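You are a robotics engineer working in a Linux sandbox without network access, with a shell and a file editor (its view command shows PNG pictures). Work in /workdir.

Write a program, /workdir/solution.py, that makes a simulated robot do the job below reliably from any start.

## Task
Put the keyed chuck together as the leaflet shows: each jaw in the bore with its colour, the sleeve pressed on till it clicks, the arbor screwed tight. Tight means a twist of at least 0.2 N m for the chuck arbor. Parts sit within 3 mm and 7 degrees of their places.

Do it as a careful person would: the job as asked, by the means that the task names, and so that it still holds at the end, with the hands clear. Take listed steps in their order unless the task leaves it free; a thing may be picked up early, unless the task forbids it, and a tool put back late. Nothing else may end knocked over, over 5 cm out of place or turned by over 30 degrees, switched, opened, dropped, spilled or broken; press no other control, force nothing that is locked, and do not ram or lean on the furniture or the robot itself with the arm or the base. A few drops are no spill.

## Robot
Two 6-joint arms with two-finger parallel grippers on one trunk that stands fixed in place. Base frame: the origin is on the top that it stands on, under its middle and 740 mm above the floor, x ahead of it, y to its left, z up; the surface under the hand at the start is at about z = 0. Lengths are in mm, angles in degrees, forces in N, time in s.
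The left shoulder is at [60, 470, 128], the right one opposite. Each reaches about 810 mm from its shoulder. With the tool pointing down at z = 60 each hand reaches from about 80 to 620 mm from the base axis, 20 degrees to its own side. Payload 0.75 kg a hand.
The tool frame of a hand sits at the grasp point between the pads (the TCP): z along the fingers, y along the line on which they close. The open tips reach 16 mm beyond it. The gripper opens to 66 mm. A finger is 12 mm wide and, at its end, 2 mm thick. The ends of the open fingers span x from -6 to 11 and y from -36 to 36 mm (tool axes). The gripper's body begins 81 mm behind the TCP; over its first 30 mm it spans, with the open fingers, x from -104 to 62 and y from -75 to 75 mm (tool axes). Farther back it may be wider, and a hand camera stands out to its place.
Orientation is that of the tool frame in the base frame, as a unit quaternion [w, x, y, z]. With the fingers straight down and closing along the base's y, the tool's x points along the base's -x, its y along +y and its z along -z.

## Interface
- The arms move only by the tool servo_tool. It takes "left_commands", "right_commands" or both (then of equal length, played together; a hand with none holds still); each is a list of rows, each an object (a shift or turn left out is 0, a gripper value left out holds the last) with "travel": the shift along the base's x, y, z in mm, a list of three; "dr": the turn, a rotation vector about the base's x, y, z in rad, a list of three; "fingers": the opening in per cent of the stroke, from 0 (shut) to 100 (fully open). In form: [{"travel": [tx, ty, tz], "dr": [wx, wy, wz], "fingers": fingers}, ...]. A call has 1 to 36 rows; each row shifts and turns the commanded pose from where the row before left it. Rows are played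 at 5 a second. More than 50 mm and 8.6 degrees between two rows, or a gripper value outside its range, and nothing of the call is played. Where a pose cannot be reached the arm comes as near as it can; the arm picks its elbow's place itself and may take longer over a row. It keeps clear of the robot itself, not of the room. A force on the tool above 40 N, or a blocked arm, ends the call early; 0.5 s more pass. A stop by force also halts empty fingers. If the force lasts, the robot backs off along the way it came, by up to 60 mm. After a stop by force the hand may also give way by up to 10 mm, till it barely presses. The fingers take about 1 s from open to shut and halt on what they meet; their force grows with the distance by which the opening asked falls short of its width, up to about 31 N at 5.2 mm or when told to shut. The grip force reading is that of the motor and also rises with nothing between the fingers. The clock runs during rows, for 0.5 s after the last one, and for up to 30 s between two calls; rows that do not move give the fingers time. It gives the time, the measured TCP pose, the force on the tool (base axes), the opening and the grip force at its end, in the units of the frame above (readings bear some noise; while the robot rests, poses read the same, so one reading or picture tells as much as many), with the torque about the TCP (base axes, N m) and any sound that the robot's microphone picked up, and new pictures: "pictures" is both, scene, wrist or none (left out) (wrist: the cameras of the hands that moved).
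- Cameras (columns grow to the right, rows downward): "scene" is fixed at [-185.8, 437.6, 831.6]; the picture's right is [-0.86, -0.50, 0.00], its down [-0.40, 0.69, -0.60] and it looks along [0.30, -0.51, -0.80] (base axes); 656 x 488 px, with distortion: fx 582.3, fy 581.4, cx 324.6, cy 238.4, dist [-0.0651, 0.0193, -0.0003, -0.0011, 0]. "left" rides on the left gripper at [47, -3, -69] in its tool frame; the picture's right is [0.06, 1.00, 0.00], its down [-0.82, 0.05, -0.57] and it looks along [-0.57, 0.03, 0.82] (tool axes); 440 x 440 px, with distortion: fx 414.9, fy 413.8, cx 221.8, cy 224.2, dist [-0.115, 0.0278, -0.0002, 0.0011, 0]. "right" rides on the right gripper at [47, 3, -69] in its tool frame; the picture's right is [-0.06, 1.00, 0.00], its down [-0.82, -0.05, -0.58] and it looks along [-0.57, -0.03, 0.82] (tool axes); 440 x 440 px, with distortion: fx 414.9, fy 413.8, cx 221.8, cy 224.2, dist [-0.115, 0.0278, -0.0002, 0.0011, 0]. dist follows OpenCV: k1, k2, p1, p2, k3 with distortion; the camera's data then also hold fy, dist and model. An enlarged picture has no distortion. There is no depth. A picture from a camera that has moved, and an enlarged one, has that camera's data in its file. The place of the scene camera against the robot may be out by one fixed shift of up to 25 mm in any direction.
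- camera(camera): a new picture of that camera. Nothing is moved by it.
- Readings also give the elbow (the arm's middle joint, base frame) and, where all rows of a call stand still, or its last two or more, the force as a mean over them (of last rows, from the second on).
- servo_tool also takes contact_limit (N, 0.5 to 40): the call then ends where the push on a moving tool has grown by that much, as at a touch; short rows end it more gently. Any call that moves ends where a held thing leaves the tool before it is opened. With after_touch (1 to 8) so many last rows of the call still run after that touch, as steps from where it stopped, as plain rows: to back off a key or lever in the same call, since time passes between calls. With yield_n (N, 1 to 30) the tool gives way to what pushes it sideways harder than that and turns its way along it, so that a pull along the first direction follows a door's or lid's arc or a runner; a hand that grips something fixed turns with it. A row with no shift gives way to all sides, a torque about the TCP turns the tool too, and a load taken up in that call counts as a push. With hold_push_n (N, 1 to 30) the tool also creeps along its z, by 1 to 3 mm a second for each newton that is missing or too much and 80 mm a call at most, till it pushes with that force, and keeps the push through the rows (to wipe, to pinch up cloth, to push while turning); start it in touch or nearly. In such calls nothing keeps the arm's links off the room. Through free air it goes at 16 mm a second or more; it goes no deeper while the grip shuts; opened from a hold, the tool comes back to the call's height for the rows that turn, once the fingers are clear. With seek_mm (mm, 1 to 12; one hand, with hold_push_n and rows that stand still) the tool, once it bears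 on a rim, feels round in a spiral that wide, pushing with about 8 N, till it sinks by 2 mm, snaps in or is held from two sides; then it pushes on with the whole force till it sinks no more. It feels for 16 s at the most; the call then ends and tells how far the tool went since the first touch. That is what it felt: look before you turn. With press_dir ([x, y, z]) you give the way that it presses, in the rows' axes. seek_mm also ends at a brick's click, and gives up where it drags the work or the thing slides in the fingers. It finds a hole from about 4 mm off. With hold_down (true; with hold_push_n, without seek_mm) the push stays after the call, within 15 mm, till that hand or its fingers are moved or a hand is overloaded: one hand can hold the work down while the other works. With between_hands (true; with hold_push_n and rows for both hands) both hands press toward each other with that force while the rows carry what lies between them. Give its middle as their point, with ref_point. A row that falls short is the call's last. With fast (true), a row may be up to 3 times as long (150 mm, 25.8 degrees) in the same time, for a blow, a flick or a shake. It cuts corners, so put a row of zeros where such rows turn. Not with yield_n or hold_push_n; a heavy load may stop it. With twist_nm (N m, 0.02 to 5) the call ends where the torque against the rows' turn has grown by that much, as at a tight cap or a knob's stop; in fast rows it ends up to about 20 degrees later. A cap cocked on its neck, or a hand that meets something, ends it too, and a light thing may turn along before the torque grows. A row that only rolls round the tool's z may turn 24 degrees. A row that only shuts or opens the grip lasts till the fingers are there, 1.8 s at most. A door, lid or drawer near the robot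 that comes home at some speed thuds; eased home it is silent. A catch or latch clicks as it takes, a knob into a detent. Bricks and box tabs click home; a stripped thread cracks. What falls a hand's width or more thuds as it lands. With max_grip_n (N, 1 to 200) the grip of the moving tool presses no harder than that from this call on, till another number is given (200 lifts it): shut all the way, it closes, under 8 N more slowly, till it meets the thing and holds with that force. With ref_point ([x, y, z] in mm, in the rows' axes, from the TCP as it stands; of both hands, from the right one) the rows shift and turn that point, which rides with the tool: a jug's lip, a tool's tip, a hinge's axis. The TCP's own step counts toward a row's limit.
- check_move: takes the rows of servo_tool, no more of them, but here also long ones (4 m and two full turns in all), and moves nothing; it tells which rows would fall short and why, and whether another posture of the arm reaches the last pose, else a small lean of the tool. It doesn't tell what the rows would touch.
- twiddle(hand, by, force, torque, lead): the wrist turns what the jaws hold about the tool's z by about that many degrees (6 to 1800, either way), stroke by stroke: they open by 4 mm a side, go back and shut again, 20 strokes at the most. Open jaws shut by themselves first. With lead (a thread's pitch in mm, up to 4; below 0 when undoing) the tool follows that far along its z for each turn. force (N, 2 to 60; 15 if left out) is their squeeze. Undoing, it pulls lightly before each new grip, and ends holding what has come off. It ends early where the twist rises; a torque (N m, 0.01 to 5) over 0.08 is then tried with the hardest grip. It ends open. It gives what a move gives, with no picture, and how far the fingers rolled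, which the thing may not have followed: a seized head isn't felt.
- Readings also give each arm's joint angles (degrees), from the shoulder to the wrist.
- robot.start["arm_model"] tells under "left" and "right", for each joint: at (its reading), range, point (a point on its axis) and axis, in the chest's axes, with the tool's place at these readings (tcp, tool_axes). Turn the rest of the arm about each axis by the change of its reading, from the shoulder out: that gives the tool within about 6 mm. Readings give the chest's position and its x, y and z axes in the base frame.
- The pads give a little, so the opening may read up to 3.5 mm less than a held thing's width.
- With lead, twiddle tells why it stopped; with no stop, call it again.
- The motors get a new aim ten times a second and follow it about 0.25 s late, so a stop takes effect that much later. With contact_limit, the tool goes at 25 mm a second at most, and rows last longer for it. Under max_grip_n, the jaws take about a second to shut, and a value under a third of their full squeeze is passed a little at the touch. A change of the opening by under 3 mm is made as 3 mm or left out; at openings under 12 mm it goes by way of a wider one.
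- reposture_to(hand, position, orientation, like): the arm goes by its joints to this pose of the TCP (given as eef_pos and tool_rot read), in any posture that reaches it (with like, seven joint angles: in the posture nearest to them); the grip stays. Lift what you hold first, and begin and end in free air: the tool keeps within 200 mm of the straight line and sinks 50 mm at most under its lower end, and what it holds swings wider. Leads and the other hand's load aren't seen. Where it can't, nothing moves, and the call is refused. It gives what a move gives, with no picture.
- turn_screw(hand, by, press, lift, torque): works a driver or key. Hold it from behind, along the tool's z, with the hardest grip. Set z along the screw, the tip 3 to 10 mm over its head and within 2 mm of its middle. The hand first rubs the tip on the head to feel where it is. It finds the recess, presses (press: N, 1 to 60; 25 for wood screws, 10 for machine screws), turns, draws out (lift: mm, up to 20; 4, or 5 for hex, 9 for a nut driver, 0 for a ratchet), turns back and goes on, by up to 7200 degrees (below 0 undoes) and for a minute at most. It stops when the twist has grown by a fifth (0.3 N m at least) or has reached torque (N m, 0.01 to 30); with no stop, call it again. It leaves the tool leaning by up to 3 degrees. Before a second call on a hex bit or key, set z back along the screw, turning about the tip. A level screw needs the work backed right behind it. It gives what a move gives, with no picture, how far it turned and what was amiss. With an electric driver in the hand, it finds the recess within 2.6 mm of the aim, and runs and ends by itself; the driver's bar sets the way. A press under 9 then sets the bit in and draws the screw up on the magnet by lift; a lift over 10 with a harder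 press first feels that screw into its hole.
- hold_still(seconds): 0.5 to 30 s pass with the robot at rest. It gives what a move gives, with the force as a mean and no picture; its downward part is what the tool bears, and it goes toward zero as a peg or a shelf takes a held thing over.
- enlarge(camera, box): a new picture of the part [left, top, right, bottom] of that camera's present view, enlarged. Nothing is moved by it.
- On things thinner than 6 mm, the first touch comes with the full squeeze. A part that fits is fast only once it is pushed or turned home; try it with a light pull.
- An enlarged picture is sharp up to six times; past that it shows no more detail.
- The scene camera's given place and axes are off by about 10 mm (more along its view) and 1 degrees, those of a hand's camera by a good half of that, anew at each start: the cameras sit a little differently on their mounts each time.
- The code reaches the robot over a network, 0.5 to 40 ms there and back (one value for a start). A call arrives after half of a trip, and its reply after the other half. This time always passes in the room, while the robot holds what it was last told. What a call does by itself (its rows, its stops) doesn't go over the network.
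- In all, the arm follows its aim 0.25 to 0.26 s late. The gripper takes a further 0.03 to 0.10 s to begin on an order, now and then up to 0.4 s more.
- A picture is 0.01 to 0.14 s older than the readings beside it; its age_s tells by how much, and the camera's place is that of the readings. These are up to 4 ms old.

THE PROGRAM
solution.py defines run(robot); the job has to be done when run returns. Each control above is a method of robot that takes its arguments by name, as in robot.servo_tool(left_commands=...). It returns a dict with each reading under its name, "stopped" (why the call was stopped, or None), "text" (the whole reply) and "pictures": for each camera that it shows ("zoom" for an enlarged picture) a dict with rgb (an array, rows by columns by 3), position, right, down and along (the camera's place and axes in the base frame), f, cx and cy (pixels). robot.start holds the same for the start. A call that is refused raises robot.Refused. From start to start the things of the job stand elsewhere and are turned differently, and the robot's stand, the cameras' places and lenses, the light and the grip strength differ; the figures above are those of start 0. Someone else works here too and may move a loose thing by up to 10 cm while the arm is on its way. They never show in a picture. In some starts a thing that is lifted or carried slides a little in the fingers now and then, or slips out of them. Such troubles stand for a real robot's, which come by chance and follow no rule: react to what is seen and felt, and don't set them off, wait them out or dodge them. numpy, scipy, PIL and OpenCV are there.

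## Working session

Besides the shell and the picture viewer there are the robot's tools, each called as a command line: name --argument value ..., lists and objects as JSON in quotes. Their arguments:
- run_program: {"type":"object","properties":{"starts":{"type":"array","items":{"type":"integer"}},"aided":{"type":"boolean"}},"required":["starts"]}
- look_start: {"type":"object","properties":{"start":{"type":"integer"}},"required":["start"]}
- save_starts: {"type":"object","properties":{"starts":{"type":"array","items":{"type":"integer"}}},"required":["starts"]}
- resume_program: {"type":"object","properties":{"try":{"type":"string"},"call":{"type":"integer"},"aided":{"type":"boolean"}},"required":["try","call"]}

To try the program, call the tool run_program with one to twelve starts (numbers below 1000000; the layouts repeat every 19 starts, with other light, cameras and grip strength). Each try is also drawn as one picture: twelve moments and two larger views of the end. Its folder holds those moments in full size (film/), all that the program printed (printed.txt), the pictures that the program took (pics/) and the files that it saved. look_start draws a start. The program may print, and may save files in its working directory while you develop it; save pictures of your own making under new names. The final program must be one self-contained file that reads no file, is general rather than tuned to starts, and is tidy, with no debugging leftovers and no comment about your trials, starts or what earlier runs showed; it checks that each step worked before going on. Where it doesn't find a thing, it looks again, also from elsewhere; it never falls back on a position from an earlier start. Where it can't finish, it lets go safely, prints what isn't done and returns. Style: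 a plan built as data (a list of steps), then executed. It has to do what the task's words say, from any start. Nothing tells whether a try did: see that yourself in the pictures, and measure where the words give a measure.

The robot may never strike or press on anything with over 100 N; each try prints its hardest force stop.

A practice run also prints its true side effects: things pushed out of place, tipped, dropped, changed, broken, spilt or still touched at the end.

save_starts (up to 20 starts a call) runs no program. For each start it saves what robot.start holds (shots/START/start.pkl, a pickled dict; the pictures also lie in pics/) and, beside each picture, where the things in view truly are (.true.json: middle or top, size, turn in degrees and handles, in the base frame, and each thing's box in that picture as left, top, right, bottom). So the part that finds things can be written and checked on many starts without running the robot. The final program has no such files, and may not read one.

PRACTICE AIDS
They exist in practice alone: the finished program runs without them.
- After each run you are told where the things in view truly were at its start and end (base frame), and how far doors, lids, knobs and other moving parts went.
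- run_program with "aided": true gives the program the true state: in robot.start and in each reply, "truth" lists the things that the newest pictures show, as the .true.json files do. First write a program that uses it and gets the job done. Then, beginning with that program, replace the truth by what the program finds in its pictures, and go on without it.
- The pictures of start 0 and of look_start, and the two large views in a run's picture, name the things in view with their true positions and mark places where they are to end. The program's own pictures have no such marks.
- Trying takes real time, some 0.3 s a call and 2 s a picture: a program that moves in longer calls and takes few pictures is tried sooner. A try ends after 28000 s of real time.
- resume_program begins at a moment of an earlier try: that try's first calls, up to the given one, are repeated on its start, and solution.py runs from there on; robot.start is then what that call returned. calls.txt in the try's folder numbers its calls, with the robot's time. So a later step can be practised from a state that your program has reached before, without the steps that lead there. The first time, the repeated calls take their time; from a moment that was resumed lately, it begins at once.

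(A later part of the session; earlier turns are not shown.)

```bash
cd /workdir && cat src/g_world.py
```

```text
# ---------------------------------------------------------------- the parts, their grasps and their ways into the chuck

Grasp = collections.namedtuple('Grasp', 'pose site width cost final')


def grasps_at(sites, width, depths, final=True, extra=0, best=8):
    """Grasps about sites whose y is the line of closing, at all pitches, with the site at several spots on the pads.

    At a pitch of 35, the camera looks down the site's z.
    """
    return [Grasp(site @ turn(Y, pitch) @ DOWN @ shift(-x, 0, -depth), site[:3, 3], width,
                  extra + min(abs(pitch - best) / 30, 2) ** 2 + abs(x) / 4 + (depth - depths[0]) / 2, final)
            for site in sites for pitch in np.arange(-172.5, 181, 7.5) for depth in depths for x in (0, -2.5, 2.5)]


class Part:
    """A loose part. `seats` are its places in the body's frame; `way` gives its offsets from a seat, far to near."""

    def __init__(self, name, kind, shape, grasps, seats, way, play, push, force=200, side='left'):
        self.name, self.kind, self.shape, self.grasps = name, kind, shape, grasps
        self.seats, self.way, self.play, self.push, self.force, self.side = seats, way, play, push, force, side
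        self.pose, self.seat, self.on_body = None, None, None
        self.leads, self.last_y = [], 245 * SIDES[side]
        self.spins = np.array([turn(Z, spin) for spin in (range(0, 360, 10) if shape.round else [0])])

    def middle(self):
        return apply(self.pose, self.shape.middle)


def make_parts():
    parts, caps = [], grasps_at([shift(0, 0, 49)], 9, (10, 13.5))
    slants = [angle(grasp.pose[:3, :3] @ (-.51, 0, .86), -Z) for grasp in caps]
    caps = [grasp._replace(cost=grasp.cost + 1.5 * (slant < 10) + 2 * (slant > 48)) for grasp, slant in zip(caps, slants)]
    for colour, azimuth in BORES.items():
        seat = turn(Z, azimuth) @ shift(BORE_RADIUS, 0, COLLAR) @ turn(Y, BORE_LEAN) @ shift(0, 0, -34)
        parts.append(Part(colour + ' jaw', 'jaw', jaw_shape(colour), caps, [seat],
                          [shift(6, 0, 50), shift(.6, 0, 38), shift(0, 0, 14)], 1, 2))
    across = grasps_at([shift(2.5, 0, 6) @ turn(Z, flip) for flip in (0, 180)], 49, (12, 13.5))
    askew = grasps_at([shift(1.2, 0, 6) @ turn(Z, flip + skew) for flip in (0, 180) for skew in (-9, 9)], 49, (12.5,), extra=2)
    wall = grasps_at([turn(Z, at) @ shift(22.7, 0, 6) @ turn(Y, 7) @ turn(Z, flip) for at in range(-60, 61, 20) for flip in (-90, 90)],
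                     3.8, (12.5,), final=False, extra=1)
    faces = grasps_at([turn(Z, at) @ shift(22.7, 0, 5) @ turn(X, flip) for at in (-65, 65) for flip in (-90, 90)], 10, (12,), final=False)
    for name in ('first nut half', 'second nut half'):
        parts.append(Part(name, 'half', HALF, across + askew + wall + faces, [shift(0, 0, COLLAR) @ turn(Z, yaw) for yaw in (0, 180)],
                          [shift(17, 0, 25), shift(14, 0, 2.5), shift(1, 0, 1.5)], .9, 2, force=12))
    parts.append(Part('sleeve', 'sleeve', SLEEVE, grasps_at([shift(0, 0, 26)], 55, (9,), best=22), [shift(0, 0, FLANGE)],
                      [shift(0, 0, 50), shift(0, 0, 19), shift(0, 0, 7)], .7, 8, side='right'))
    parts.append(Part('back ring', 'ring', RING, grasps_at([shift(0, 0, 2.5)], 32, (13.5, 15), best=15), [shift(0, 0, SHOULDER)],
                      [shift(0, 0, 16), shift(0, 0, 6.5), shift(0, 0, 1.5)], .5, 8, side='right'))
    parts.append(Part('arbor', 'arbor', ARBOR, grasps_at([shift(0, 0, 23)], 26, (9, 12)), [shift(0, 0, SPIGOT - 14)],
                      [shift(0, 0, 28), shift(0, 0, 16), shift(0, 0, 11)], .5, 8, side='right'))
    return parts


def column(profile):
    top = max(z for _, z in profile)
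    return Shape([], [], [Lathe([(0, 0), *profile, (0, top)])], (0, 0, top / 2), np.hypot(profile[0][0], top / 2))


class World:
    """What is known to stand on the table."""

    def __init__(self):
        self.parts, self.body = make_parts(), None
        post, base = column([(52, 0), (52, 42), (36, 42), (36, 120), (12, 330)]), column([(104, 0), (104, 18), (66, 18), (66, 170)])
        self.fixed = {'post': (post, np.eye(4)), 'left base': (base, shift(60, 470, 0)), 'right base': (base, shift(60, -470, 0))}

    def move_body(self, pose):
        self.body = pose
        for part in self.parts:
            if part.on_body is not None:
                part.pose = pose @ part.on_body

    def things(self, *skip):
        body = [(BODY, self.body)] if self.body is not None and BODY not in skip else []
        fixed = [thing for thing in self.fixed.values() if thing[0] not in skip]
        return [*fixed, *body, *((p.shape, p.pose) for p in self.parts if p.pose is not None and p not in skip)]

    def holders(self, part):
        """The poses in which a part stands in the holes, or on the peg, of the boards."""
        spots = {'jaw': [('left board', (x, 45, 9)) for x in (-55, 0, 55)], 'ring': [('right board', (48, -40, 17))],
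                 'arbor': [('right board', (10, 45, 11))]}
        return [self.fixed[board][1] @ shift(spot) for board, spot in spots.get(part.kind, ())]

    def clearance(self, points, *skip, far=25):
        """Each point's distance from the table and from the things on it, up to `far`."""
        flat = points.reshape(-1, 3)
        clear = np.minimum(flat[:, 2], far)
        for shape, pose in self.things(*skip):
            offset = flat - apply(pose, shape.middle)
            near = np.flatnonzero(np.einsum('ij,ij->i', offset, offset) < (shape.reach + far) ** 2)
            if len(near):
                clear[near] = np.minimum(clear[near], shape.distance(apply(inv(pose), flat[near])))
        return clear.reshape(points.shape[:-1])

    def room(self, poses, points, *skip):
        """The least clearance of the points when carried to each of a stack of poses."""
        least = [self.clearance(points @ np.swapaxes(some[:, :3, :3], 1, 2) + some[:, None, :3, 3], *skip).min(1)
                 for some in np.array_split(poses, 1 + len(poses) // 400) if len(some)]
        return np.concatenate([np.zeros(0), *least])

    def hand_room(self, poses, width, *skip):
        """Clearance of a hand at each pose; its bulk is kept farther off than its fingers."""
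        fingers, bulk = hand_points(round(width))
        return np.minimum(self.room(poses, fingers, *skip), self.room(poses, bulk, *skip) - 3)

    def grounded(self, part, pose):
        """The pose, laid flat if it nearly is, and raised or lowered onto what bears the part."""
        for held in self.holders(part):
            if gap(pose, held)[0] < 4 and angle(pose[:3, 2], Z) < 8:
                return shift(0, 0, held[2, 3] - pose[2, 3]) @ frame(align(pose[:3, 2], Z)[:3, :3] @ pose[:3, :3], pose[:3, 3])
        up = Z * np.sign(pose[2, 2])
        if angle(pose[:3, 2], up) < 6:
            middle = apply(pose, part.shape.middle)
            pose = shift(middle) @ align(pose[:3, 2], up) @ shift(-middle) @ pose
        rises = np.arange(-5, 5.1, .25)
        free = self.room(np.array([shift(0, 0, rise) @ pose for rise in rises]), part.shape.points, part) > -.2
        return shift(0, 0, rises[free.argmax()]) @ pose if free.any() and not free[0] else pose

    def merit(self, part, match):
        """The quality of a match, less for a pose that floats above, or sinks into, whatever could bear it."""
        points = apply(match.pose, part.shape.points)
        clear = self.clearance(points, part)
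        if part.kind in ('jaw', 'arbor') and match.pose[2, 2] > .7:
            clear = np.where(part.shape.points[:, 2] < 24, np.maximum(clear, 0), clear)
        return quality(match) * (1 - .5 * ramp(abs(clear.min()), 2.5, 8))


# ---------------------------------------------------------------- planning

NEVER = 1e6


def pose_costs(world, hand, poses, widths, *skip, need=.8):
    """What it costs to have the hand at each pose with its fingers at each of the widths."""
    margin = joint_margin(hand.joints(poses))
    cost = np.where((margin > .5) & (poses[:, 2, 2] < -.3), 3 * ramp(margin, 5, 0), NEVER)
    for width in widths:
        live = np.flatnonzero(cost < NEVER)
        room = world.hand_room(poses[live], width, *skip)
        cost[live] += np.where(room > need, 4 * ramp(room, 4, 0) ** 2 + ramp(room, 12, 0), NEVER)
    return cost / len(widths)


def opening(width):
    return min(width + 13, STROKE)


def upright_frame(part, pose):
    """The same pose of a round part, spun so that its own y lies level."""
    if not part.shape.round or abs(pose[2, 2]) > .9999:
        return pose
    return pose @ turn(Z, heading(pose[2, :2]))


def reach_costs(world, hand, part, pose, grasps):
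    """For each grasp, the cost of taking or leaving the part lying in this pose, and the best pose of the grip."""
    spun = upright_frame(part, pose) @ part.spins
    grips = (spun[None] @ np.array([grasp.pose for grasp in grasps])[:, None]).reshape(-1, 4, 4)
    widths, cost = np.repeat([grasp.width for grasp in grasps], len(spun)), np.full(len(grips), NEVER)
    level = np.abs(grips[:, 2, 1]) < np.sin(np.radians(8 if part.shape.round and abs(pose[2, 2]) < .5 else 48))
    for width in set(widths):
        live = np.flatnonzero((widths == width) & level & (grips[:, 2, 2] < -.5))
        cost[live] = pose_costs(world, hand, grips[live], (opening(width), width), part)
        live = live[cost[live] < NEVER / 9]
        cost[live] += pose_costs(world, hand, grips[live] @ shift(0, 0, -30), (opening(width),), part) / 2
    cost = (cost + 3 * (1 + grips[:, 2, 2])).reshape(len(grasps), -1)
    return cost.min(1), grips.reshape(len(grasps), -1, 4, 4)[np.arange(len(grasps)), cost.argmin(1)]


def free_seats(world, part):
    return [seat for seat in part.seats if not any(other.seat is not None and other is not part and other.kind == part.kind
                                                   and np.allclose(other.seat, seat) for other in world.parts)]


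def seat_costs(world, hand, part, grasps):
    """For each grasp, the cost of bringing the part into the chuck, with the best seat and spin."""
    options = [(seat, spin) for seat in free_seats(world, part) for spin in part.spins]
    holds = np.array([grasp.pose for grasp in grasps])[:, None]
    cost = np.repeat([0 if grasp.final else NEVER for grasp in grasps], len(options)).astype(float)
    width = next((grasp.width for grasp in grasps if grasp.final), 0)
    twin = [other for other in world.parts if other.kind == part.kind == 'half']
    for offset, back, extra in ((part.way[-1], 0, 7), (part.way[-1], 25, 7), (part.way[0], 0, 0)):
        poses = (np.array([world.body @ seat @ offset @ spin for seat, spin in options])[None] @ holds).reshape(-1, 4, 4)
        live = np.flatnonzero(cost < NEVER / 9)
        cost[live] += pose_costs(world, hand, poses[live] @ shift(0, 0, -back), (width + extra,), part, *twin, need=.2) / 2
    cost += 3 * (1 + poses[:, 2, 2]) + np.abs(hand.joints(poses)[:, 5]) / 150
    cost = cost.reshape(len(grasps), -1)
    return cost.min(1), [options[k] for k in cost.argmin(1)]


def route(world, hand, goal, width=None):
    """Joint waypoints to a pose, lifted at both ends as far as it takes to pass clear of everything."""
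    width, start = max(hand.width, width or 0), hand.pose

    def room(path):
        poses = np.array([hand.pose_at(q) for q in path])
        least = world.hand_room(poses, width, hand.held)
        return least if hand.held is None else np.minimum(least, world.room(poses @ hand.hold, hand.held.shape.points, hand.held))

    for lift in (0, 15, 30, 50, 75, 105, 140):
        floor = min(start[2, 3], goal[2, 3]) + lift
        corners = [hand.q, *(hand.joints(shift(0, 0, max(floor - pose[2, 3], lift / 3)) @ pose) for pose in (start, goal) if lift),
                   hand.joints(goal)]
        if joint_margin(np.array(corners[1:])).min() < -1.2:
            continue
        path = np.vstack([np.linspace(a, b, 2 + int(np.abs(a - b).max() / 2)) for a, b in zip(corners, corners[1:])])
        clear, gone = room(path), np.r_[0, np.cumsum(np.abs(np.diff(path, axis=0)).max(1))]
        if (clear >= np.minimum(12, np.minimum(clear[0] - 1 + gone / 2, clear[-1] - 1 + (gone[-1] - gone) / 2))).all():
            return corners[1:]
    raise Trouble('no free way for the %s arm' % hand.name)


def viewpoint(world, hand, target, distance, tilt, unlike=(), skip=()):
    """A free pose of the grip that shows the target from about this tilt, and from another side than `unlike`."""
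    cameras = np.array([shift(target) @ turn(Z, azimuth) @ turn(Y, lean) @ turn(Z, roll - azimuth - 90) @ DOWN @ shift(0, 0, -distance)
                        for lean in (0, 12, 24, 36, 48) for azimuth in range(0, 360 if lean else 1, 30) for roll in range(0, 360, 30)])
    poses = cameras @ inv(hand.eye)
    q = hand.joints(poses)
    cost = (np.abs(np.degrees(np.arccos(np.clip(-cameras[:, 2, 2], -1, 1))) - tilt) / 8 + np.abs(q - hand.q).max(1) / 45
            + 2 * (1 + poses[:, 2, 2]) + NEVER * (joint_margin(q) < 2) + 2 * ramp(q[:, 2], 70, 40))
    for view in unlike:
        cost += 8 * ramp(norm(cameras[:, :3, 2] - unit(target - view.pose[:3, 3]), axis=1), .6, 0)
    around = target + lattice(*[(-8, 8)] * 2, [4])
    for k in np.argsort(cost)[:60]:
        clear = world.hand_room(poses[k:k + 1], hand.width, hand.held)[0]
        if hand.held is not None:
            clear = min(clear, world.room(poses[k:k + 1] @ hand.hold, hand.held.shape.points, hand.held)[0])
        hidden = sum(shape.hides(apply(inv(pose), around), apply(inv(pose), cameras[k, :3, 3])).sum() for shape, pose in world.things(*skip))
        cost[k] += hidden - 100 + 2 * ramp(clear, 22, 14) if clear > 14 else NEVER
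    if cost.min() > 0:
        raise Trouble('no place from which the %s hand can look' % hand.name)
    return poses[cost.argmin()]
```

```bash
cd /workdir && cat src/h_job.py
```

```text
# ---------------------------------------------------------------- the job


def overhead(x, y, z, lean=35):
    """A pose of the grip; with this lean, the camera looks straight down."""
    return shift(x, y, z) @ turn(Y, lean) @ DOWN


class Job:
    def __init__(self, robot):
        self.hands = {name: Hand(robot, name) for name in SIDES}
        self.calibration = Calibration({name: hand.model for name, hand in self.hands.items()})
        self.world, self.place, self.boards, self.overview = World(), None, {}, {}

    # ------------------------------------------------------------ getting about

    def go(self, hand, pose, width=None):
        for other in self.hands.values():
            if other is not hand and other.side * other.pose[1, 3] < 370:
                self.park(other)
        hand.play(route(self.world, hand, pose, width))

    def park(self, hand):
        hand.play(route(self.world, hand, overhead(210, 410 * hand.side, 260, 10)), pace=45)

    def look_at(self, hand, target, distance, tilt, unlike=(), skip=()):
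        self.go(hand, viewpoint(self.world, hand, target, distance, tilt, unlike, skip))
        return hand.look()

    # ------------------------------------------------------------ finding things

    def survey(self):
        """Finds the fingers, the body, the boards and the leaflet, and learns the arms' errors."""
        for hand in self.hands.values():
            hand.play(hand.straight(shift(220, hand.pose[1, 3], 280) @ DOWN, overhead(210, 410 * hand.side, 260, 10), step=40), pace=45)
        for hand in self.hands.values():
            spots = ((110, 320), (195, 300), (195, 170), (100, 170), (190, 20))
            views = self.overview[hand.name] = self.sweep(hand, [(x, y * hand.side) for x, y in spots], 265)
            hand.eye, share = find_fingers([view.picture for view in views], hand.model.mount, hand.width)
            if share < .5:
                raise Trouble('the %s fingers were not made out' % hand.name)
            self.measure(hand)
            self.find_board(hand)
        for hand in self.hands.values():
            self.see_body(self.look_at(hand, apply(self.world.body, 55 * Z), 200, 24, (), [BODY]))
        self.find_leaflet()

    def sweep(self, hand, spots, height):
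        """Pictures from above those of the spots that the hand can get to."""
        views = []
        for x, y in spots:
            poses = np.array([overhead(x + aside, y, height + rise, lean)
                              for rise in (0, 35) for aside in (0, -25, 25, -50, 50) for lean in (35, 26, 16)])
            free = (joint_margin(hand.joints(poses)) > 1) & (self.world.hand_room(poses, hand.width) > 20)
            with contextlib.suppress(Trouble):
                if free.any():
                    self.go(hand, poses[free.argmax()])
                    views.append(hand.look())
        return views

    def measure(self, hand):
        """Learns an arm's errors from several looks at the body."""
        self.place, views = None, []
        if not any(self.see_body(view) is not None for view in self.overviews(hand.name)[::-1]):
            raise Trouble('the chuck body was not found')
        self.find_leaflet()
        for tilt in (24, 36, 24, 36):
            views.append(self.look_at(hand, apply(self.world.body, 55 * Z), 215, tilt, views, [BODY]))
            self.see_body(views[-1])

    def overviews(self, *names):
        return [self.hands[name].place_view(view) for name in names for view in self.overview[name]]

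    def find_leaflet(self):
        views = [view for view in self.overviews(*self.overview) if view.pose[0, 3] > 150]
        match = find_flat(views, LEAFLET, (200, 420, -220, 220), [], range(-130, -49, 2))
        self.world.fixed['leaflet'] = LEAFLET, match.pose

    def find_board(self, hand):
        """Finds the board on a hand's side, which serves as a further landmark."""
        shape, calibration = JAW_BOARD if hand.side > 0 else SLEEVE_BOARD, self.calibration
        board = find_flat(self.overviews(hand.name), shape, (0, 280, *sorted(hand.side * np.array([80, 360]))), [(BODY, self.world.body)])
        if board.share < .45:
            raise Trouble('the board on the %s was not found' % hand.name)
        place = calibration.new_place(board.pose)
        self.boards[hand.name + ' board'] = shape, place
        for view in self.overview[hand.name][:4]:
            hand.place_view(view)
            match = fit([view], shape, view.slide(shape, calibration.pose(place), 20, scales=np.arange(.96, 1.041, .01)), (1.5, 5))
            if match.share > .55:
                calibration.add(calibration.sighting(view, match, place))
        self.update()

    def update(self):
        self.world.move_body(self.calibration.pose(self.place))
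        self.world.fixed.update({name: (shape, self.calibration.pose(place)) for name, (shape, place) in self.boards.items()})

    def body_covers(self, view, pose):
        hand = view.hand
        fitted = [(part.shape, pose @ part.on_body) for part in self.world.parts if part.on_body is not None]
        return fitted + ([(hand.held.shape, view.grip @ hand.hold)] if hand.held else [])

    def see_body(self, view, search=True):
        """The body's pose as a view shows it, or None. What is seen also improves the arm's model."""
        world, calibration, covers, match = self.world, self.calibration, functools.partial(self.body_covers, view), None
        if self.place is not None:
            guess = view.slide(BODY, world.body, 14 if search else 6, covers(world.body))
            match = fit([view], BODY, world.body, (1.5, 4) if search else (.5, 1.2), covers(guess), guess=guess)
        if search and (match is None or match.share < .55 or match.count < 60):
            match = max(filter(None, (match, find_body(view, covers))), key=quality, default=None)
        if match is None or match.share < .45 or match.count < 60 or angle(match.pose[:3, 2], Z) > 12:
            return None
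        if self.place is None or calibration.surprise(calibration.sighting(view, match, self.place)) > 9:
            if not search:
                return None
            self.place = calibration.new_place(match.pose)
        calibration.add(calibration.sighting(view, match, self.place))
        self.update()
        view.hand.place_view(view)
        return fit([view], BODY, world.body, (.15, (.7, .7, .4)), covers(world.body), (4, 3, 2), slop=(.01, .05)).pose

    def seek_body(self, hand):
        """Looks for the body over the middle of the table, best with an empty hand."""
        for other in sorted(self.hands.values(), key=lambda other: (other.held is not None, other is not hand)):
            for y in (0, 70, -70):
                if any(self.see_body(view) is not None for view in self.sweep(other, [(170, y)], 250)):
                    return
        raise Trouble('the chuck body was not found')

    def sight_body(self, hand, goal):
        """Looks at the body with the hand turned as at a pose near it, from where it shows past the hand's load."""
        world, view, options = self.world, copy.copy(self.overview[hand.name][0]), []
        offsets = lattice(*[np.arange(-66, 67, 22)] * 2, (0, 20, 45, 70))
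        poses = np.array([shift(offset) @ goal for offset in offsets])
        room = world.hand_room(poses, hand.width, hand.held)
        if hand.held:
            room = np.minimum(room, world.room(poses @ hand.hold, hand.held.shape.points, hand.held))
        free = (room > 9) & (joint_margin(hand.joints(poses)) > 0)
        for distance, k in sorted(zip(norm(offsets[free], axis=1) / 40, np.flatnonzero(free))):
            if options and min(options)[0] < distance - 6:
                break
            view.grip, view.pose, view.covers = poses[k], poses[k] @ hand.eye, [(fingers_shape(hand.width), poses[k])]
            options.append((distance - min(len(view.outline(BODY, world.body, self.body_covers(view, world.body))) / 40, 6), k))
        if not options:
            raise Trouble('no place from which the %s hand can see the chuck' % hand.name)
        self.go(hand, poses[min(options)[1]])
        view = hand.look()
        if hand.held:
            self.see_hold(hand, view)
        return self.see_body(view)

    def approach(self, hand, goal):
        """Makes sure of the body from near a pose given in its frame; tells whether it stands where it was thought to."""
        before = self.world.body
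        if self.sight_body(hand, before @ goal) is None:
            self.seek_body(hand)
            return False
        distance, degrees = gap(self.world.body, before)
        return distance < 8 and degrees < 4

    def scan(self, hand, middle, parts):
        """Looks for parts on the stretch of the table about y = middle. Those made out clearly are placed first."""
        world = self.world
        views = self.sweep(hand, [(x, middle + hand.side * y) for x, y in ((205, 95), (85, 95), (85, 0), (205, 0), (205, -95), (85, -95))], 170)
        chart = Chart(views, (-70, 330, middle - 205, middle + 205), 1.7, [*world.fixed.values(), (BODY, world.body)])
        for other in world.parts:
            if other.pose is not None:
                chart.forget(apply(other.pose, other.shape.points))
        allowed = world.clearance(np.dstack([chart.grid, np.full(chart.grid.shape[:2], 12)]), JAW_BOARD, SLEEVE_BOARD, *world.parts) > 6
        for least in (.52, .3):
            for part in parts:
                if part.pose is None:
                    merit = functools.partial(world.merit, part)
                    matches = find_part(chart, part.shape, ways_to_lie(part.shape, RESTS[part.kind], 15), world.things(), merit, 4, 7, allowed)
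                    matches += [fit(views, part.shape, pose, (3, 2), world.things(), (5, 3, 2)) for pose in world.holders(part)]
                    part.leads = [match.pose for match in sorted(matches, key=merit, reverse=True) if merit(match) > least]
                    if part.leads:
                        part.pose = part.leads.pop(0)
                        chart.forget(apply(part.pose, part.shape.points))

    def find_parts(self):
        for hand in self.hands.values():
            self.scan(hand, 245 * hand.side, [part for part in self.world.parts if part.side == hand.name])

    def nearer_hand(self, part, y):
        return self.hands[part.side if abs(y) < 110 else 'left' if y > 0 else 'right']

    def locate(self, part):
        """Makes sure of a part's pose; where it is not as expected, the table is searched."""
        stretches = sorted((245, 0, -245), key=lambda y: abs(y - part.last_y))
        for middle in (None, *stretches):
            if middle is not None:
                self.scan(self.nearer_hand(part, middle), middle, [part])
            while part.pose is not None:
                if self.examine(self.nearer_hand(part, part.middle()[1]), part):
                    part.last_y, part.leads = part.middle()[1], []
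                    return
                part.pose = part.leads.pop(0) if part.leads else None
        raise Trouble('the %s was not found' % part.name)

    def examine(self, hand, part):
        """Takes two close looks at where a part is thought to be; tells whether it is there."""
        world, middle, views = self.world, part.middle(), []
        for tilt in (12, 36):
            views.append(self.look_at(hand, middle, 165, tilt, views, [part.shape]))
        covers, merit = world.things(part), functools.partial(world.merit, part)
        chart = Chart(views, (middle[0] - 55, middle[0] + 55, middle[1] - 55, middle[1] + 55), 1)
        near = norm(chart.grid - middle[:2], axis=2) < 22
        matches = find_part(chart, part.shape, [[part.pose]], covers, merit, 1, 1, near)
        if part.kind == 'half' or max(map(merit, matches), default=0) < .6:
            matches += find_part(chart, part.shape, ways_to_lie(part.shape, RESTS[part.kind], 12), covers, merit, 2, 10, near)
        matches = [match for match in matches if merit(match) > .42]
        if matches:
            part.pose = world.grounded(part, max(matches, key=merit).pose)
        return bool(matches)

    # ------------------------------------------------------------ taking a part

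    def pick(self, hand, part, later):
        """Takes a part by the grasp that is best now and `later`, and lifts it."""
        cost, grips = reach_costs(self.world, hand, part, part.pose, part.grasps)
        best = (cost + later).argmin()
        if (cost + later)[best] >= NEVER / 9:
            raise Trouble('the %s cannot be reached' % part.name)
        grasp, grip = part.grasps[best], grips[best]
        hold = inv(grip) @ part.pose
        self.go(hand, grip @ shift(0, 0, -30), opening(grasp.width))
        hand.spread(opening(grasp.width))
        view, covers = hand.look(), self.world.things(part)
        match = fit([view], part.shape, part.pose, (1.5, 1.5), covers, (6, 4, 3, 2), slop=(.01, .05),
                    guess=view.slide(part.shape, part.pose, 16, covers))
        if quality(match) < .35 or gap(match.pose, part.pose)[0] > 8:
            raise Trouble('the %s is no longer where it was' % part.name)
        grip = hand.reachable(match.pose @ inv(hold))
        hand.play(hand.straight(grip @ shift(0, 0, -14)), pace=12)
        hand.settle(grip @ shift(0, 0, -14), within=1.5)
        hand.play(hand.straight(grip), pace=6)
        hand.settle(grip, within=1.1, weights=(1, 1, 1))
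        hand.squeeze(part.force)
        if not grasp.width - 5 < hand.width < grasp.width + 2:
            hand.spread(opening(grasp.width))
            self.withdraw(hand)
            raise Trouble('the fingers did not close properly on the %s' % part.name)
        hold = inv(hand.pose) @ match.pose
        hand.take(part, grasp, shift(0, apply(inv(grip) @ match.pose, grasp.site)[1] - apply(hold, grasp.site)[1], 0) @ hold)
        rise = part.pose[:3, 2] * 34 if part.kind in ('jaw', 'arbor') and part.pose[2, 2] > .9 else 22 * Z
        part.pose = part.on_body = part.seat = None
        hand.play(hand.straight(hand.reachable(shift(rise) @ hand.pose)), pace=8)
        self.see_hold(hand, hand.look())

    def see_hold(self, hand, view):
        """Finds how the part lies between the fingers."""
        part, grip = hand.held, view.grip
        if hand.width < max(hand.grasp.width - 5, .8):
            hand.held = None
            raise Trouble('the %s slipped out of the fingers' % part.name)
        settings = dict(reaches=(8, 5, 3, 2), axes=grip[:3, :3], slop=(.01, .05))
        match = fit([view], part.shape, grip @ hand.first_hold, ((1.5, 4, 1.5), (1.5, 1, 1)), guess=grip @ hand.hold, **settings)
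        if match.share < .9 * hand.clarity:
            site = apply(hand.hold, hand.grasp.site)
            guesses = [grip @ shift(x, 0, z) @ turn(Y, pitch, site) @ hand.hold for x, z, pitch in lattice((-3, 0, 3), (-3, 0, 3, 6), (-10, 0, 10))]
            rough = max((fit([view], part.shape, guess, ((1, 6, 1), (3, .5, 3)), **settings) for guess in guesses), key=quality)
            if rough.share > match.share + .08:
                match, hand.first_hold = rough, inv(grip) @ rough.pose
        if quality(match) > .3:
            hand.hold, hand.clarity = inv(grip) @ match.pose, match.share

    # ------------------------------------------------------------ bringing it to the chuck

    def present(self, hand, part):
        """Chooses a seat for the held part and brings the part before it; returns the part's spin."""
        world = self.world
        for _ in range(4):
            cost, [(seat, spin)] = seat_costs(world, hand, part, [hand.grasp._replace(pose=inv(hand.hold))])
            if cost[0] >= NEVER / 9:
                raise Trouble('the %s cannot be fitted as it is held' % part.name)
            if self.approach(hand, seat @ part.way[0] @ spin @ inv(hand.hold)):
                break
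        else:
            raise Trouble('the chuck body does not keep still')
        part.seat = seat
        self.go(hand, world.body @ seat @ part.way[0] @ spin @ inv(hand.hold))
        return spin

    def aim(self, hand, body, pose, within):
        """Brings the held part to a pose in the body's frame and looks; returns the body's pose as it shows from there."""
        goal = body @ pose @ inv(hand.hold)
        if gap(goal, hand.pose)[0] > 4:
            hand.play(hand.straight(goal), pace=8)
        hand.settle(goal, hand.hold[:3, 3], within)
        view = hand.look()
        self.see_hold(hand, view)
        seen = self.see_body(view, search=False)
        return body if seen is None else seen

    def slide_in(self, hand, near, home, force):
        """Moves the held part along a line in short steps, pushing where it is held up; tells whether it got through."""
        point, length = hand.hold[:3, 3], gap(near, home)[0]
        way = unit(apply(home, point) - apply(near, point))
        for gone in np.r_[np.arange(7, length - 2, 7), length]:
            goal = blend(near, home, gone / length)
            for push in (0, force / 2, force):
                hand.play(hand.straight(goal, step=3), pace=3, touching=True, push=(push * way, point))
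                if hand.miss(goal, point) @ way < 2:
                    break
            else:
                return False
        hand.relax()
        return True

    def lower(self, hand, part):
        """Brings the held part onto its seat."""
        spin, body = self.present(hand, part), self.world.body
        far, near, home = (part.seat @ offset @ spin for offset in part.way)
        body = self.aim(hand, body, far, 2)
        for nudge in ((0, 0), (0, 0), (1, 0), (-.5, .9), (-.5, -.9), (-1.4, 0), (.7, -1.2), (.7, 1.2)):
            body = self.aim(hand, body, near, 1.5)
            start, goal = (shift(*nudge, 0) @ body @ pose @ inv(hand.hold) for pose in (near, home))
            hand.settle(start, hand.hold[:3, 3], part.play, weights=(1, 1, .3))
            if self.slide_in(hand, start, goal, part.push):
                return goal
        raise Trouble('the %s does not go into its place' % part.name)

    def let_go(self, hand, pose):
        part = hand.held
        hand.spread(min(hand.grasp.width + 7, STROKE))
        hand.held, part.pose = None, pose
        self.withdraw(hand)

    def withdraw(self, hand):
        hand.play(hand.straight(hand.pose @ shift(0, 0, -32)), pace=10)
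```

```bash
cd /workdir && cat src/c_vision.py
```

```text
# ---------------------------------------------------------------- pictures


def sample(image, uv):
    uv = np.asarray(uv, np.float32)
    flat = uv.reshape(-1, uv.shape[-2], 2)
    out = cv2.remap(image, flat[..., 0], flat[..., 1], cv2.INTER_LINEAR, borderMode=cv2.BORDER_REPLICATE)
    return out.reshape(uv.shape[:-1] + image.shape[2:])


def ramp(value, low, high):
    return np.clip((value - low) / (high - low), 0, 1)


def facing(tone, blur):
    """For eight directions, how clearly an edge lies across it within about `blur` pixels."""
    tone = cv2.GaussianBlur(tone, (0, 0), max(.5, blur / 4))
    gx, gy = (cv2.Sobel(tone, -1, *order) / 8 for order in ((1, 0), (0, 1)))
    xx, xy, yy = (gx * gx).sum(2), (gx * gy).sum(2), (gy * gy).sum(2)
    slopes = [np.sqrt(np.abs(xx * c * c + 2 * xy * c * s + yy * s * s))
              for c, s in np.float32([(np.cos(a), np.sin(a)) for a in np.arange(8) * np.pi / 8])]
    disc, maps = cv2.getStructuringElement(cv2.MORPH_ELLIPSE, (2 * int(blur / 2) + 1,) * 2), []
    for k, across in enumerate(slopes):
        clear = np.clip((across - 1.5 * slopes[k - 4] - .004) / (across + .02), 0, 1)
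        maps.append(cv2.GaussianBlur(cv2.dilate(clear, disc), (0, 0), max(.4, blur / 3)))
    return np.array(maps) - .7 * np.mean(maps, 0)


def direction_bins(normal):
    return np.int32(np.round(np.arctan2(normal[..., 1], normal[..., 0]) / (np.pi / 8))) % 8


class View:
    """One picture with its lens, the camera's pose, and the (shape, pose) pairs that the hand puts in front of it."""

    def __init__(self, picture, pose):
        self.rgb, self.pose, self.covers = np.asarray(picture['rgb']), pose, []
        self.size = np.array(self.rgb.shape[1::-1])
        self.focal = np.array([picture['f'], picture.get('fy', picture['f'])])
        self.centre = np.array([picture['cx'], picture['cy']])
        self.dist = np.array(picture.get('dist', [0] * 5), float)
        self.tone = cv2.GaussianBlur(np.log(self.rgb.astype(np.float32) + 25), (0, 0), .7)

    def paints(self):
        """For each paint, how much each pixel looks like it (up to 1; below 0 for a wrong colour)."""
        red, green, blue = self.tone.transpose(2, 0, 1)
        warm, gold = red - green, green - blue
        plain = (np.abs(warm) < .12) & (np.abs(gold + .03) < .14) & (self.rgb.max(2) < 245) & (green > 4.5)
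        warm, gold = (chroma - np.float32(np.median(np.r_[chroma[plain], np.zeros(2000)])) for chroma in (warm, gold))
        hues = {'red': ramp(warm - np.abs(gold), .1, .28), 'yellow': ramp(gold - 1.2 * np.abs(warm - .05), .28, .48),
                'blue': ramp(-warm - gold, .2, .36) * ramp(blue, 4.4, 4.7)}
        return {**{name: 2 * hue - sum(hues.values()) for name, hue in hues.items()},
                'grey': ramp(np.abs(warm + gold - .05), .38, .24), 'dark': ramp(green, 4.9, 4.5)}

    def facing(self):
        return facing(self.tone, 3)

    def project(self, points):
        points = (points - self.pose[:3, 3]) @ self.pose[:3, :3]
        x = np.clip(points[..., :2] / np.maximum(points[..., 2:], 1), -1.5, 1.5)
        k1, k2, p1, p2, _ = self.dist
        a, b = x[..., :1], x[..., 1:]
        r2 = a * a + b * b
        x = x * (1 + k1 * r2 + k2 * r2 ** 2) + np.concatenate(
            [2 * p1 * a * b + p2 * (r2 + 2 * a * a), p1 * (r2 + 2 * b * b) + 2 * p2 * a * b], -1)
        return x * self.focal + self.centre

    def ray(self, uv):
        x = cv2.undistortPoints(np.reshape((uv - self.centre) / self.focal, (1, 1, 2)), np.eye(3), self.dist)
        return self.pose[:3, :3] @ unit(np.r_[x.ravel(), 1])

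    def at_height(self, uv, z):
        way = self.ray(uv)
        return self.pose[:3, 3] + way * (z - self.pose[2, 3]) / min(way[2], -.05)

    def blobs(self, paint, least, most):
        count, _, stats, centres = cv2.connectedComponentsWithStats(np.uint8(self.paints[paint] > .5))
        return [centres[k] for k in range(1, count) if least <= stats[k, cv2.CC_STAT_AREA] <= most]

    def holds(self, uv, margin=3):
        return ((uv > margin) & (uv < self.size - 1 - margin)).all(-1)

    def shows(self, points, covers):
        seen = self.holds(self.project(points)) & (points[:, 2] > -3)
        for shape, pose in [*covers, *self.covers]:
            back = inv(pose)
            seen[seen] = ~shape.hides(apply(back, points[seen]), apply(back, self.pose[:3, 3]))
        return seen

    def outline(self, shape, pose, covers=()):
        """The shape's edges that this picture should show; covers are (shape, pose) pairs that may hide it."""
        edges = shape.edges(apply(inv(pose), self.pose[:3, 3]))
        return edges[self.shows(apply(pose, edges[:, :3]), [(shape, pose), *covers])]

    def normals(self, edges, pose):
        edges = placed(pose, edges)
        uv = self.project(edges[:, :3])
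        along = unit(self.project(edges[:, :3] + .01 * edges[:, 3:]) - uv)
        return uv, np.c_[-along[:, 1], along[:, 0]]

    def nearest_edges(self, uv, normal, reach):
        """Offset along each normal to the likeliest edge within reach pixels, and that edge's contrast."""
        steps = np.arange(-reach - 1, reach + 1.01, .5)
        grid = uv[:, None] + normal[:, None] * steps[:, None]
        along = np.c_[normal[:, 1], -normal[:, 0]][:, None]
        tone = sum(sample(self.tone, grid + k * along) for k in (-2, -1, 0, 1, 2)) / 5
        slope = norm(tone[:, 2:] - tone[:, :-2], axis=2)
        a, b, c, steps = slope[:, :-2], slope[:, 1:-1], slope[:, 2:], steps[2:-2]
        merit = np.sqrt(np.minimum(b, .4)) * (b >= a) * (b >= c) * np.exp(-1.5 * (steps / reach) ** 2)
        best = np.arange(len(uv)), merit.argmax(1)
        fine = .25 * (a[best] - c[best]) / np.minimum(a[best] - 2 * b[best] + c[best], -1e-6)
        return steps[best[1]] + np.clip(fine, -.5, .5), b[best] * (merit[best] > 0)

    def pull(self, edges, pose, reach):
        """Normal equations for the step (in the shape's frame) that lays its edges on the picture's."""
        if len(edges) < 4:
            return np.zeros((6, 6)), np.zeros(6)
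        uv, normal = self.normals(edges, pose)
        offset, contrast = self.nearest_edges(uv, normal, reach)
        points = apply(pose, edges[:, :3])
        slope = np.stack([((self.project(points + .01 * axis) - uv) * normal).sum(1) / .01 for axis in pose[:3, :3].T], 1)
        jacobian = np.c_[np.cross(edges[:, :3], slope), slope]
        weight = ramp(contrast, .02, .06) / (1 + (3 * offset / reach) ** 2) / reach ** 2
        return jacobian.T * weight @ jacobian, jacobian.T * weight @ offset

    def slide(self, shape, pose, pixels, covers=(), scales=(1,)):
        """The pose, shifted across and along the view, whose edges fit best."""
        edges, eye = self.outline(shape, pose, covers), self.pose[:3, 3]
        maps = np.pad(self.facing, ((0, 0), (pixels,) * 2, (pixels,) * 2))
        sight, best = apply(pose, shape.middle) - eye, (0, pose)
        for scale in scales:
            trial = shift(sight * (scale - 1)) @ pose
            uv, normal = self.normals(edges, trial)
            inside = self.holds(uv, 0)
            score = np.zeros((2 * pixels + 1,) * 2, np.float32)
            for (u, v), k in zip(np.int32(uv[inside] + .5), direction_bins(normal[inside])):
                score += maps[k, v:v + 2 * pixels + 1, u:u + 2 * pixels + 1]
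            if score.max() > best[0]:
                move = np.array(np.unravel_index(score.argmax(), score.shape))[::-1] - pixels
                way, level = self.ray(self.project(eye + sight) + move), self.pose[:3, 2]
                best = score.max(), shift((way * (sight @ level) / (way @ level) - sight) * scale) @ trial
        return best[1]

    def agreement(self, edges, pose):
        """For each edge, how well the picture shows it just there and in that direction (0 to 1)."""
        if not len(edges):
            return np.zeros(0)
        uv, normal = self.normals(edges, pose)
        offset, contrast = self.nearest_edges(uv, normal, 3)
        there, along = uv + normal * offset[:, None], np.c_[normal[:, 1], -normal[:, 0]]
        across, lengthwise = (norm(sample(self.tone, there + way) - sample(self.tone, there - way), axis=1) for way in (normal, along))
        return ramp(contrast, .02, .05) * np.exp(-(offset / 1.4) ** 2) * ramp(lengthwise / (across + 1e-6), 1, .4)

    def painted(self, shape, pose, covers=()):
        """For each visible point of the skin, how well it has its paint."""
        marks = [np.zeros(0)]
        for paint, points in shape.skin.items():
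            points = apply(pose, points)
            points = points[self.shows(points, [(shape, pose), *covers])]
            if len(points):
                marks.append(sample(self.paints[paint], self.project(points)))
        return np.concatenate(marks)


Match = collections.namedtuple('Match', 'pose share paint count information')


def stiffness(shape, pose, spread, axes=np.eye(3)):
    """The weight matrix of a doubt (degrees, mm; one or three of each, along the axes) about a shape's middle."""
    carry = np.kron(np.eye(2), axes.T @ pose[:3, :3]) @ np.block([[np.eye(3), np.zeros((3, 3))], [np.cross(shape.middle, np.eye(3)), np.eye(3)]])
    return carry.T / np.r_[np.radians(spread[0]) * np.ones(3), spread[1] * np.ones(3)] ** 2 @ carry


def fit(views, shape, pose, spread, covers=(), reaches=(8, 5, 3, 2), axes=np.eye(3), slop=(.15, .5), guess=None):
    """Lays a shape's edges on those of the pictures, each of which may be off by the slop.

    The Match tells the share of the visible edges and of the paint that the pictures bear out.
    """
    prior, tie, believed = stiffness(shape, pose, spread, axes), stiffness(shape, pose, slop), pose
    pose, own = pose if guess is None else guess, np.zeros((len(views), 6))
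    for i, reach in enumerate(reaches):
        if i % 2 == 0:
            outlines = [view.outline(shape, pose, covers) for view in views]
        for _ in range(3):
            terms = [view.pull(edges, pose @ motion(step), reach) for view, edges, step in zip(views, outlines, own)]
            terms = [(h, g + h @ step, inv(h + tie)) for (h, g), step in zip(terms, own)]
            common = np.linalg.solve(prior + sum(tie @ soft @ h for h, _, soft in terms),
                                     sum(tie @ soft @ g for _, g, soft in terms) - prior @ step_of(inv(believed) @ pose))
            pose, own = pose @ motion(common), [soft @ (g - h @ common) for h, g, soft in terms]
    marks = np.concatenate([view.agreement(edges, pose @ motion(step)) for view, edges, step in zip(views, outlines, own)])
    paint = np.concatenate([view.painted(shape, pose @ motion(step), covers) for view, step in zip(views, own)])
    return Match(pose, marks.sum() / (len(marks) + 4), (paint.sum() + .5) / (len(paint) + 1), len(marks), sum(h for h, _, _ in terms))


class Chart:
    """The edges and paints of several pictures from above, drawn level by level on a grid over the table.

    The edges of `known` things are left out.
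    """
    BORDER, LEVEL = 60, 3

    def __init__(self, views, box, cell, known=()):
        self.views, self.cell, self.levels = views, cell, {}
        self.grid = np.stack(np.meshgrid(np.arange(box[0], box[1], cell), np.arange(box[2], box[3], cell)), -1)
        self.clear, self.kept = [], np.ones(self.grid.shape[:2], np.float32)
        for view in views:
            pixels = lattice(*[np.arange(2, view.size[0], 8)] * 2)[:, ::-1]
            far = view.pose[:3, 3] + 150 * unit(np.c_[(pixels - view.centre) / view.focal, np.ones(len(pixels))]) @ view.pose[:3, :3].T
            hidden = np.zeros(len(far), bool)
            for shape, pose in view.covers:
                hidden |= shape.hides(apply(inv(pose), far), apply(inv(pose), view.pose[:3, 3]))
            hidden = cv2.dilate(np.float32(hidden).reshape(int(np.sqrt(len(far))), -1), np.ones((3, 3)))
            clear = cv2.resize(1 - hidden, tuple(view.size))
            for shape, pose in known:
                points = apply(pose, shape.curves[:, :3])
                for top, foot in zip(*(np.int32(view.project(points - drop * Z)) for drop in (0, 9))):
                    cv2.line(clear, tuple(top), tuple(foot), 0, 8)
            self.clear.append(clear)

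    def level(self, index):
        if index not in self.levels:
            points = np.dstack([self.grid, np.full(self.grid.shape[:2], index * self.LEVEL)])
            total, count = 0, 0
            for view, clear in zip(self.views, self.clear):
                uv = view.project(points)
                seen = sample(clear, uv) * view.holds(uv)
                maps = [*facing(sample(view.tone, uv), 2), *(sample(paint, uv) for paint in view.paints.values())]
                total, count = total + np.array(maps) * seen, count + seen
            self.levels[index] = np.pad(np.float32(total / (count + .25)) * self.kept, ((0, 0), (self.BORDER,) * 2, (self.BORDER,) * 2))
        return self.levels[index]

    def forget(self, points):
        """Blanks the chart around some points."""
        for u, v in np.int32((points[:, :2] - self.grid[0, 0]) / self.cell):
            cv2.circle(self.kept, (int(u), int(v)), int(6 / self.cell), 0, -1)
        for level in self.levels.values():
            level *= np.pad(self.kept, self.BORDER)

    def score(self, shape, pose):
        """How well the shape fits at each cell, with its middle there and its turn and height as in the pose."""
        pose = shift(*-apply(pose, shape.middle)[:2], 0) @ pose
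        eye, (rows, columns) = apply(inv(pose), 350 * Z), self.grid.shape[:2]
        edges = np.vstack([shape.edges(eye), shape.grain])
        edges = placed(pose, edges[~shape.hides(edges[:, :3], eye)])
        edges = edges[np.abs(edges[:, 5]) < .85]
        edges = edges[::1 + len(edges) // 110]
        bins = direction_bins(np.c_[-edges[:, 4], edges[:, 3]])
        weights = (np.abs(wrap(bins[:, None] - bins, 8)) < 1.5).sum(1) ** -.7
        layers = [(edges[:, :3], bins, weights / weights.sum() * len(edges) / (len(edges) + 15))]
        for paint, points in shape.skin.items():
            points = apply(pose, points[~shape.hides(points, eye)])
            weight = (.15 if paint in ('grey', 'dark') else .5) / (len(points) + 1)
            layers.append((points, itertools.repeat(8 + list(self.views[0].paints).index(paint)), itertools.repeat(weight)))
        score = np.zeros((rows, columns), np.float32)
        for points, channels, weights in layers:
            for (u, v, k), channel, weight in zip(np.int32(np.round(points / (self.cell, self.cell, self.LEVEL))), channels, weights):
                score += float(weight) * self.level(k)[channel, self.BORDER + v:, self.BORDER + u:][:rows, :columns]
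        return score

    def peaks(self, shape, groups, places, each, allowed=True):
        """The best places for a shape that may lie in any of the poses, shifted over the table.

        For each place, it lists one pose from each of the groups that fit best there.
        """
        scores = [np.array([self.score(shape, pose) * allowed for pose in poses], np.float16) for poses in groups]
        best, found = np.max([score.max(0) for score in scores], 0), []
        while len(found) < places and best.max() > 0:
            distance, guesses = norm(self.grid - self.grid.reshape(-1, 2)[best.argmax()], axis=2), []
            for poses, score in zip(groups, scores):
                near = score[:, distance < 14]
                k, cell = np.unravel_index(near.argmax(), near.shape)
                guesses.append((near.max(), shift(*self.grid[distance < 14][cell] - apply(poses[k], shape.middle)[:2], 0) @ poses[k]))
            found.append([pose for _, pose in sorted(guesses, key=lambda guess: -guess[0])[:each]])
            best[distance < 24] = 0
        return found
```

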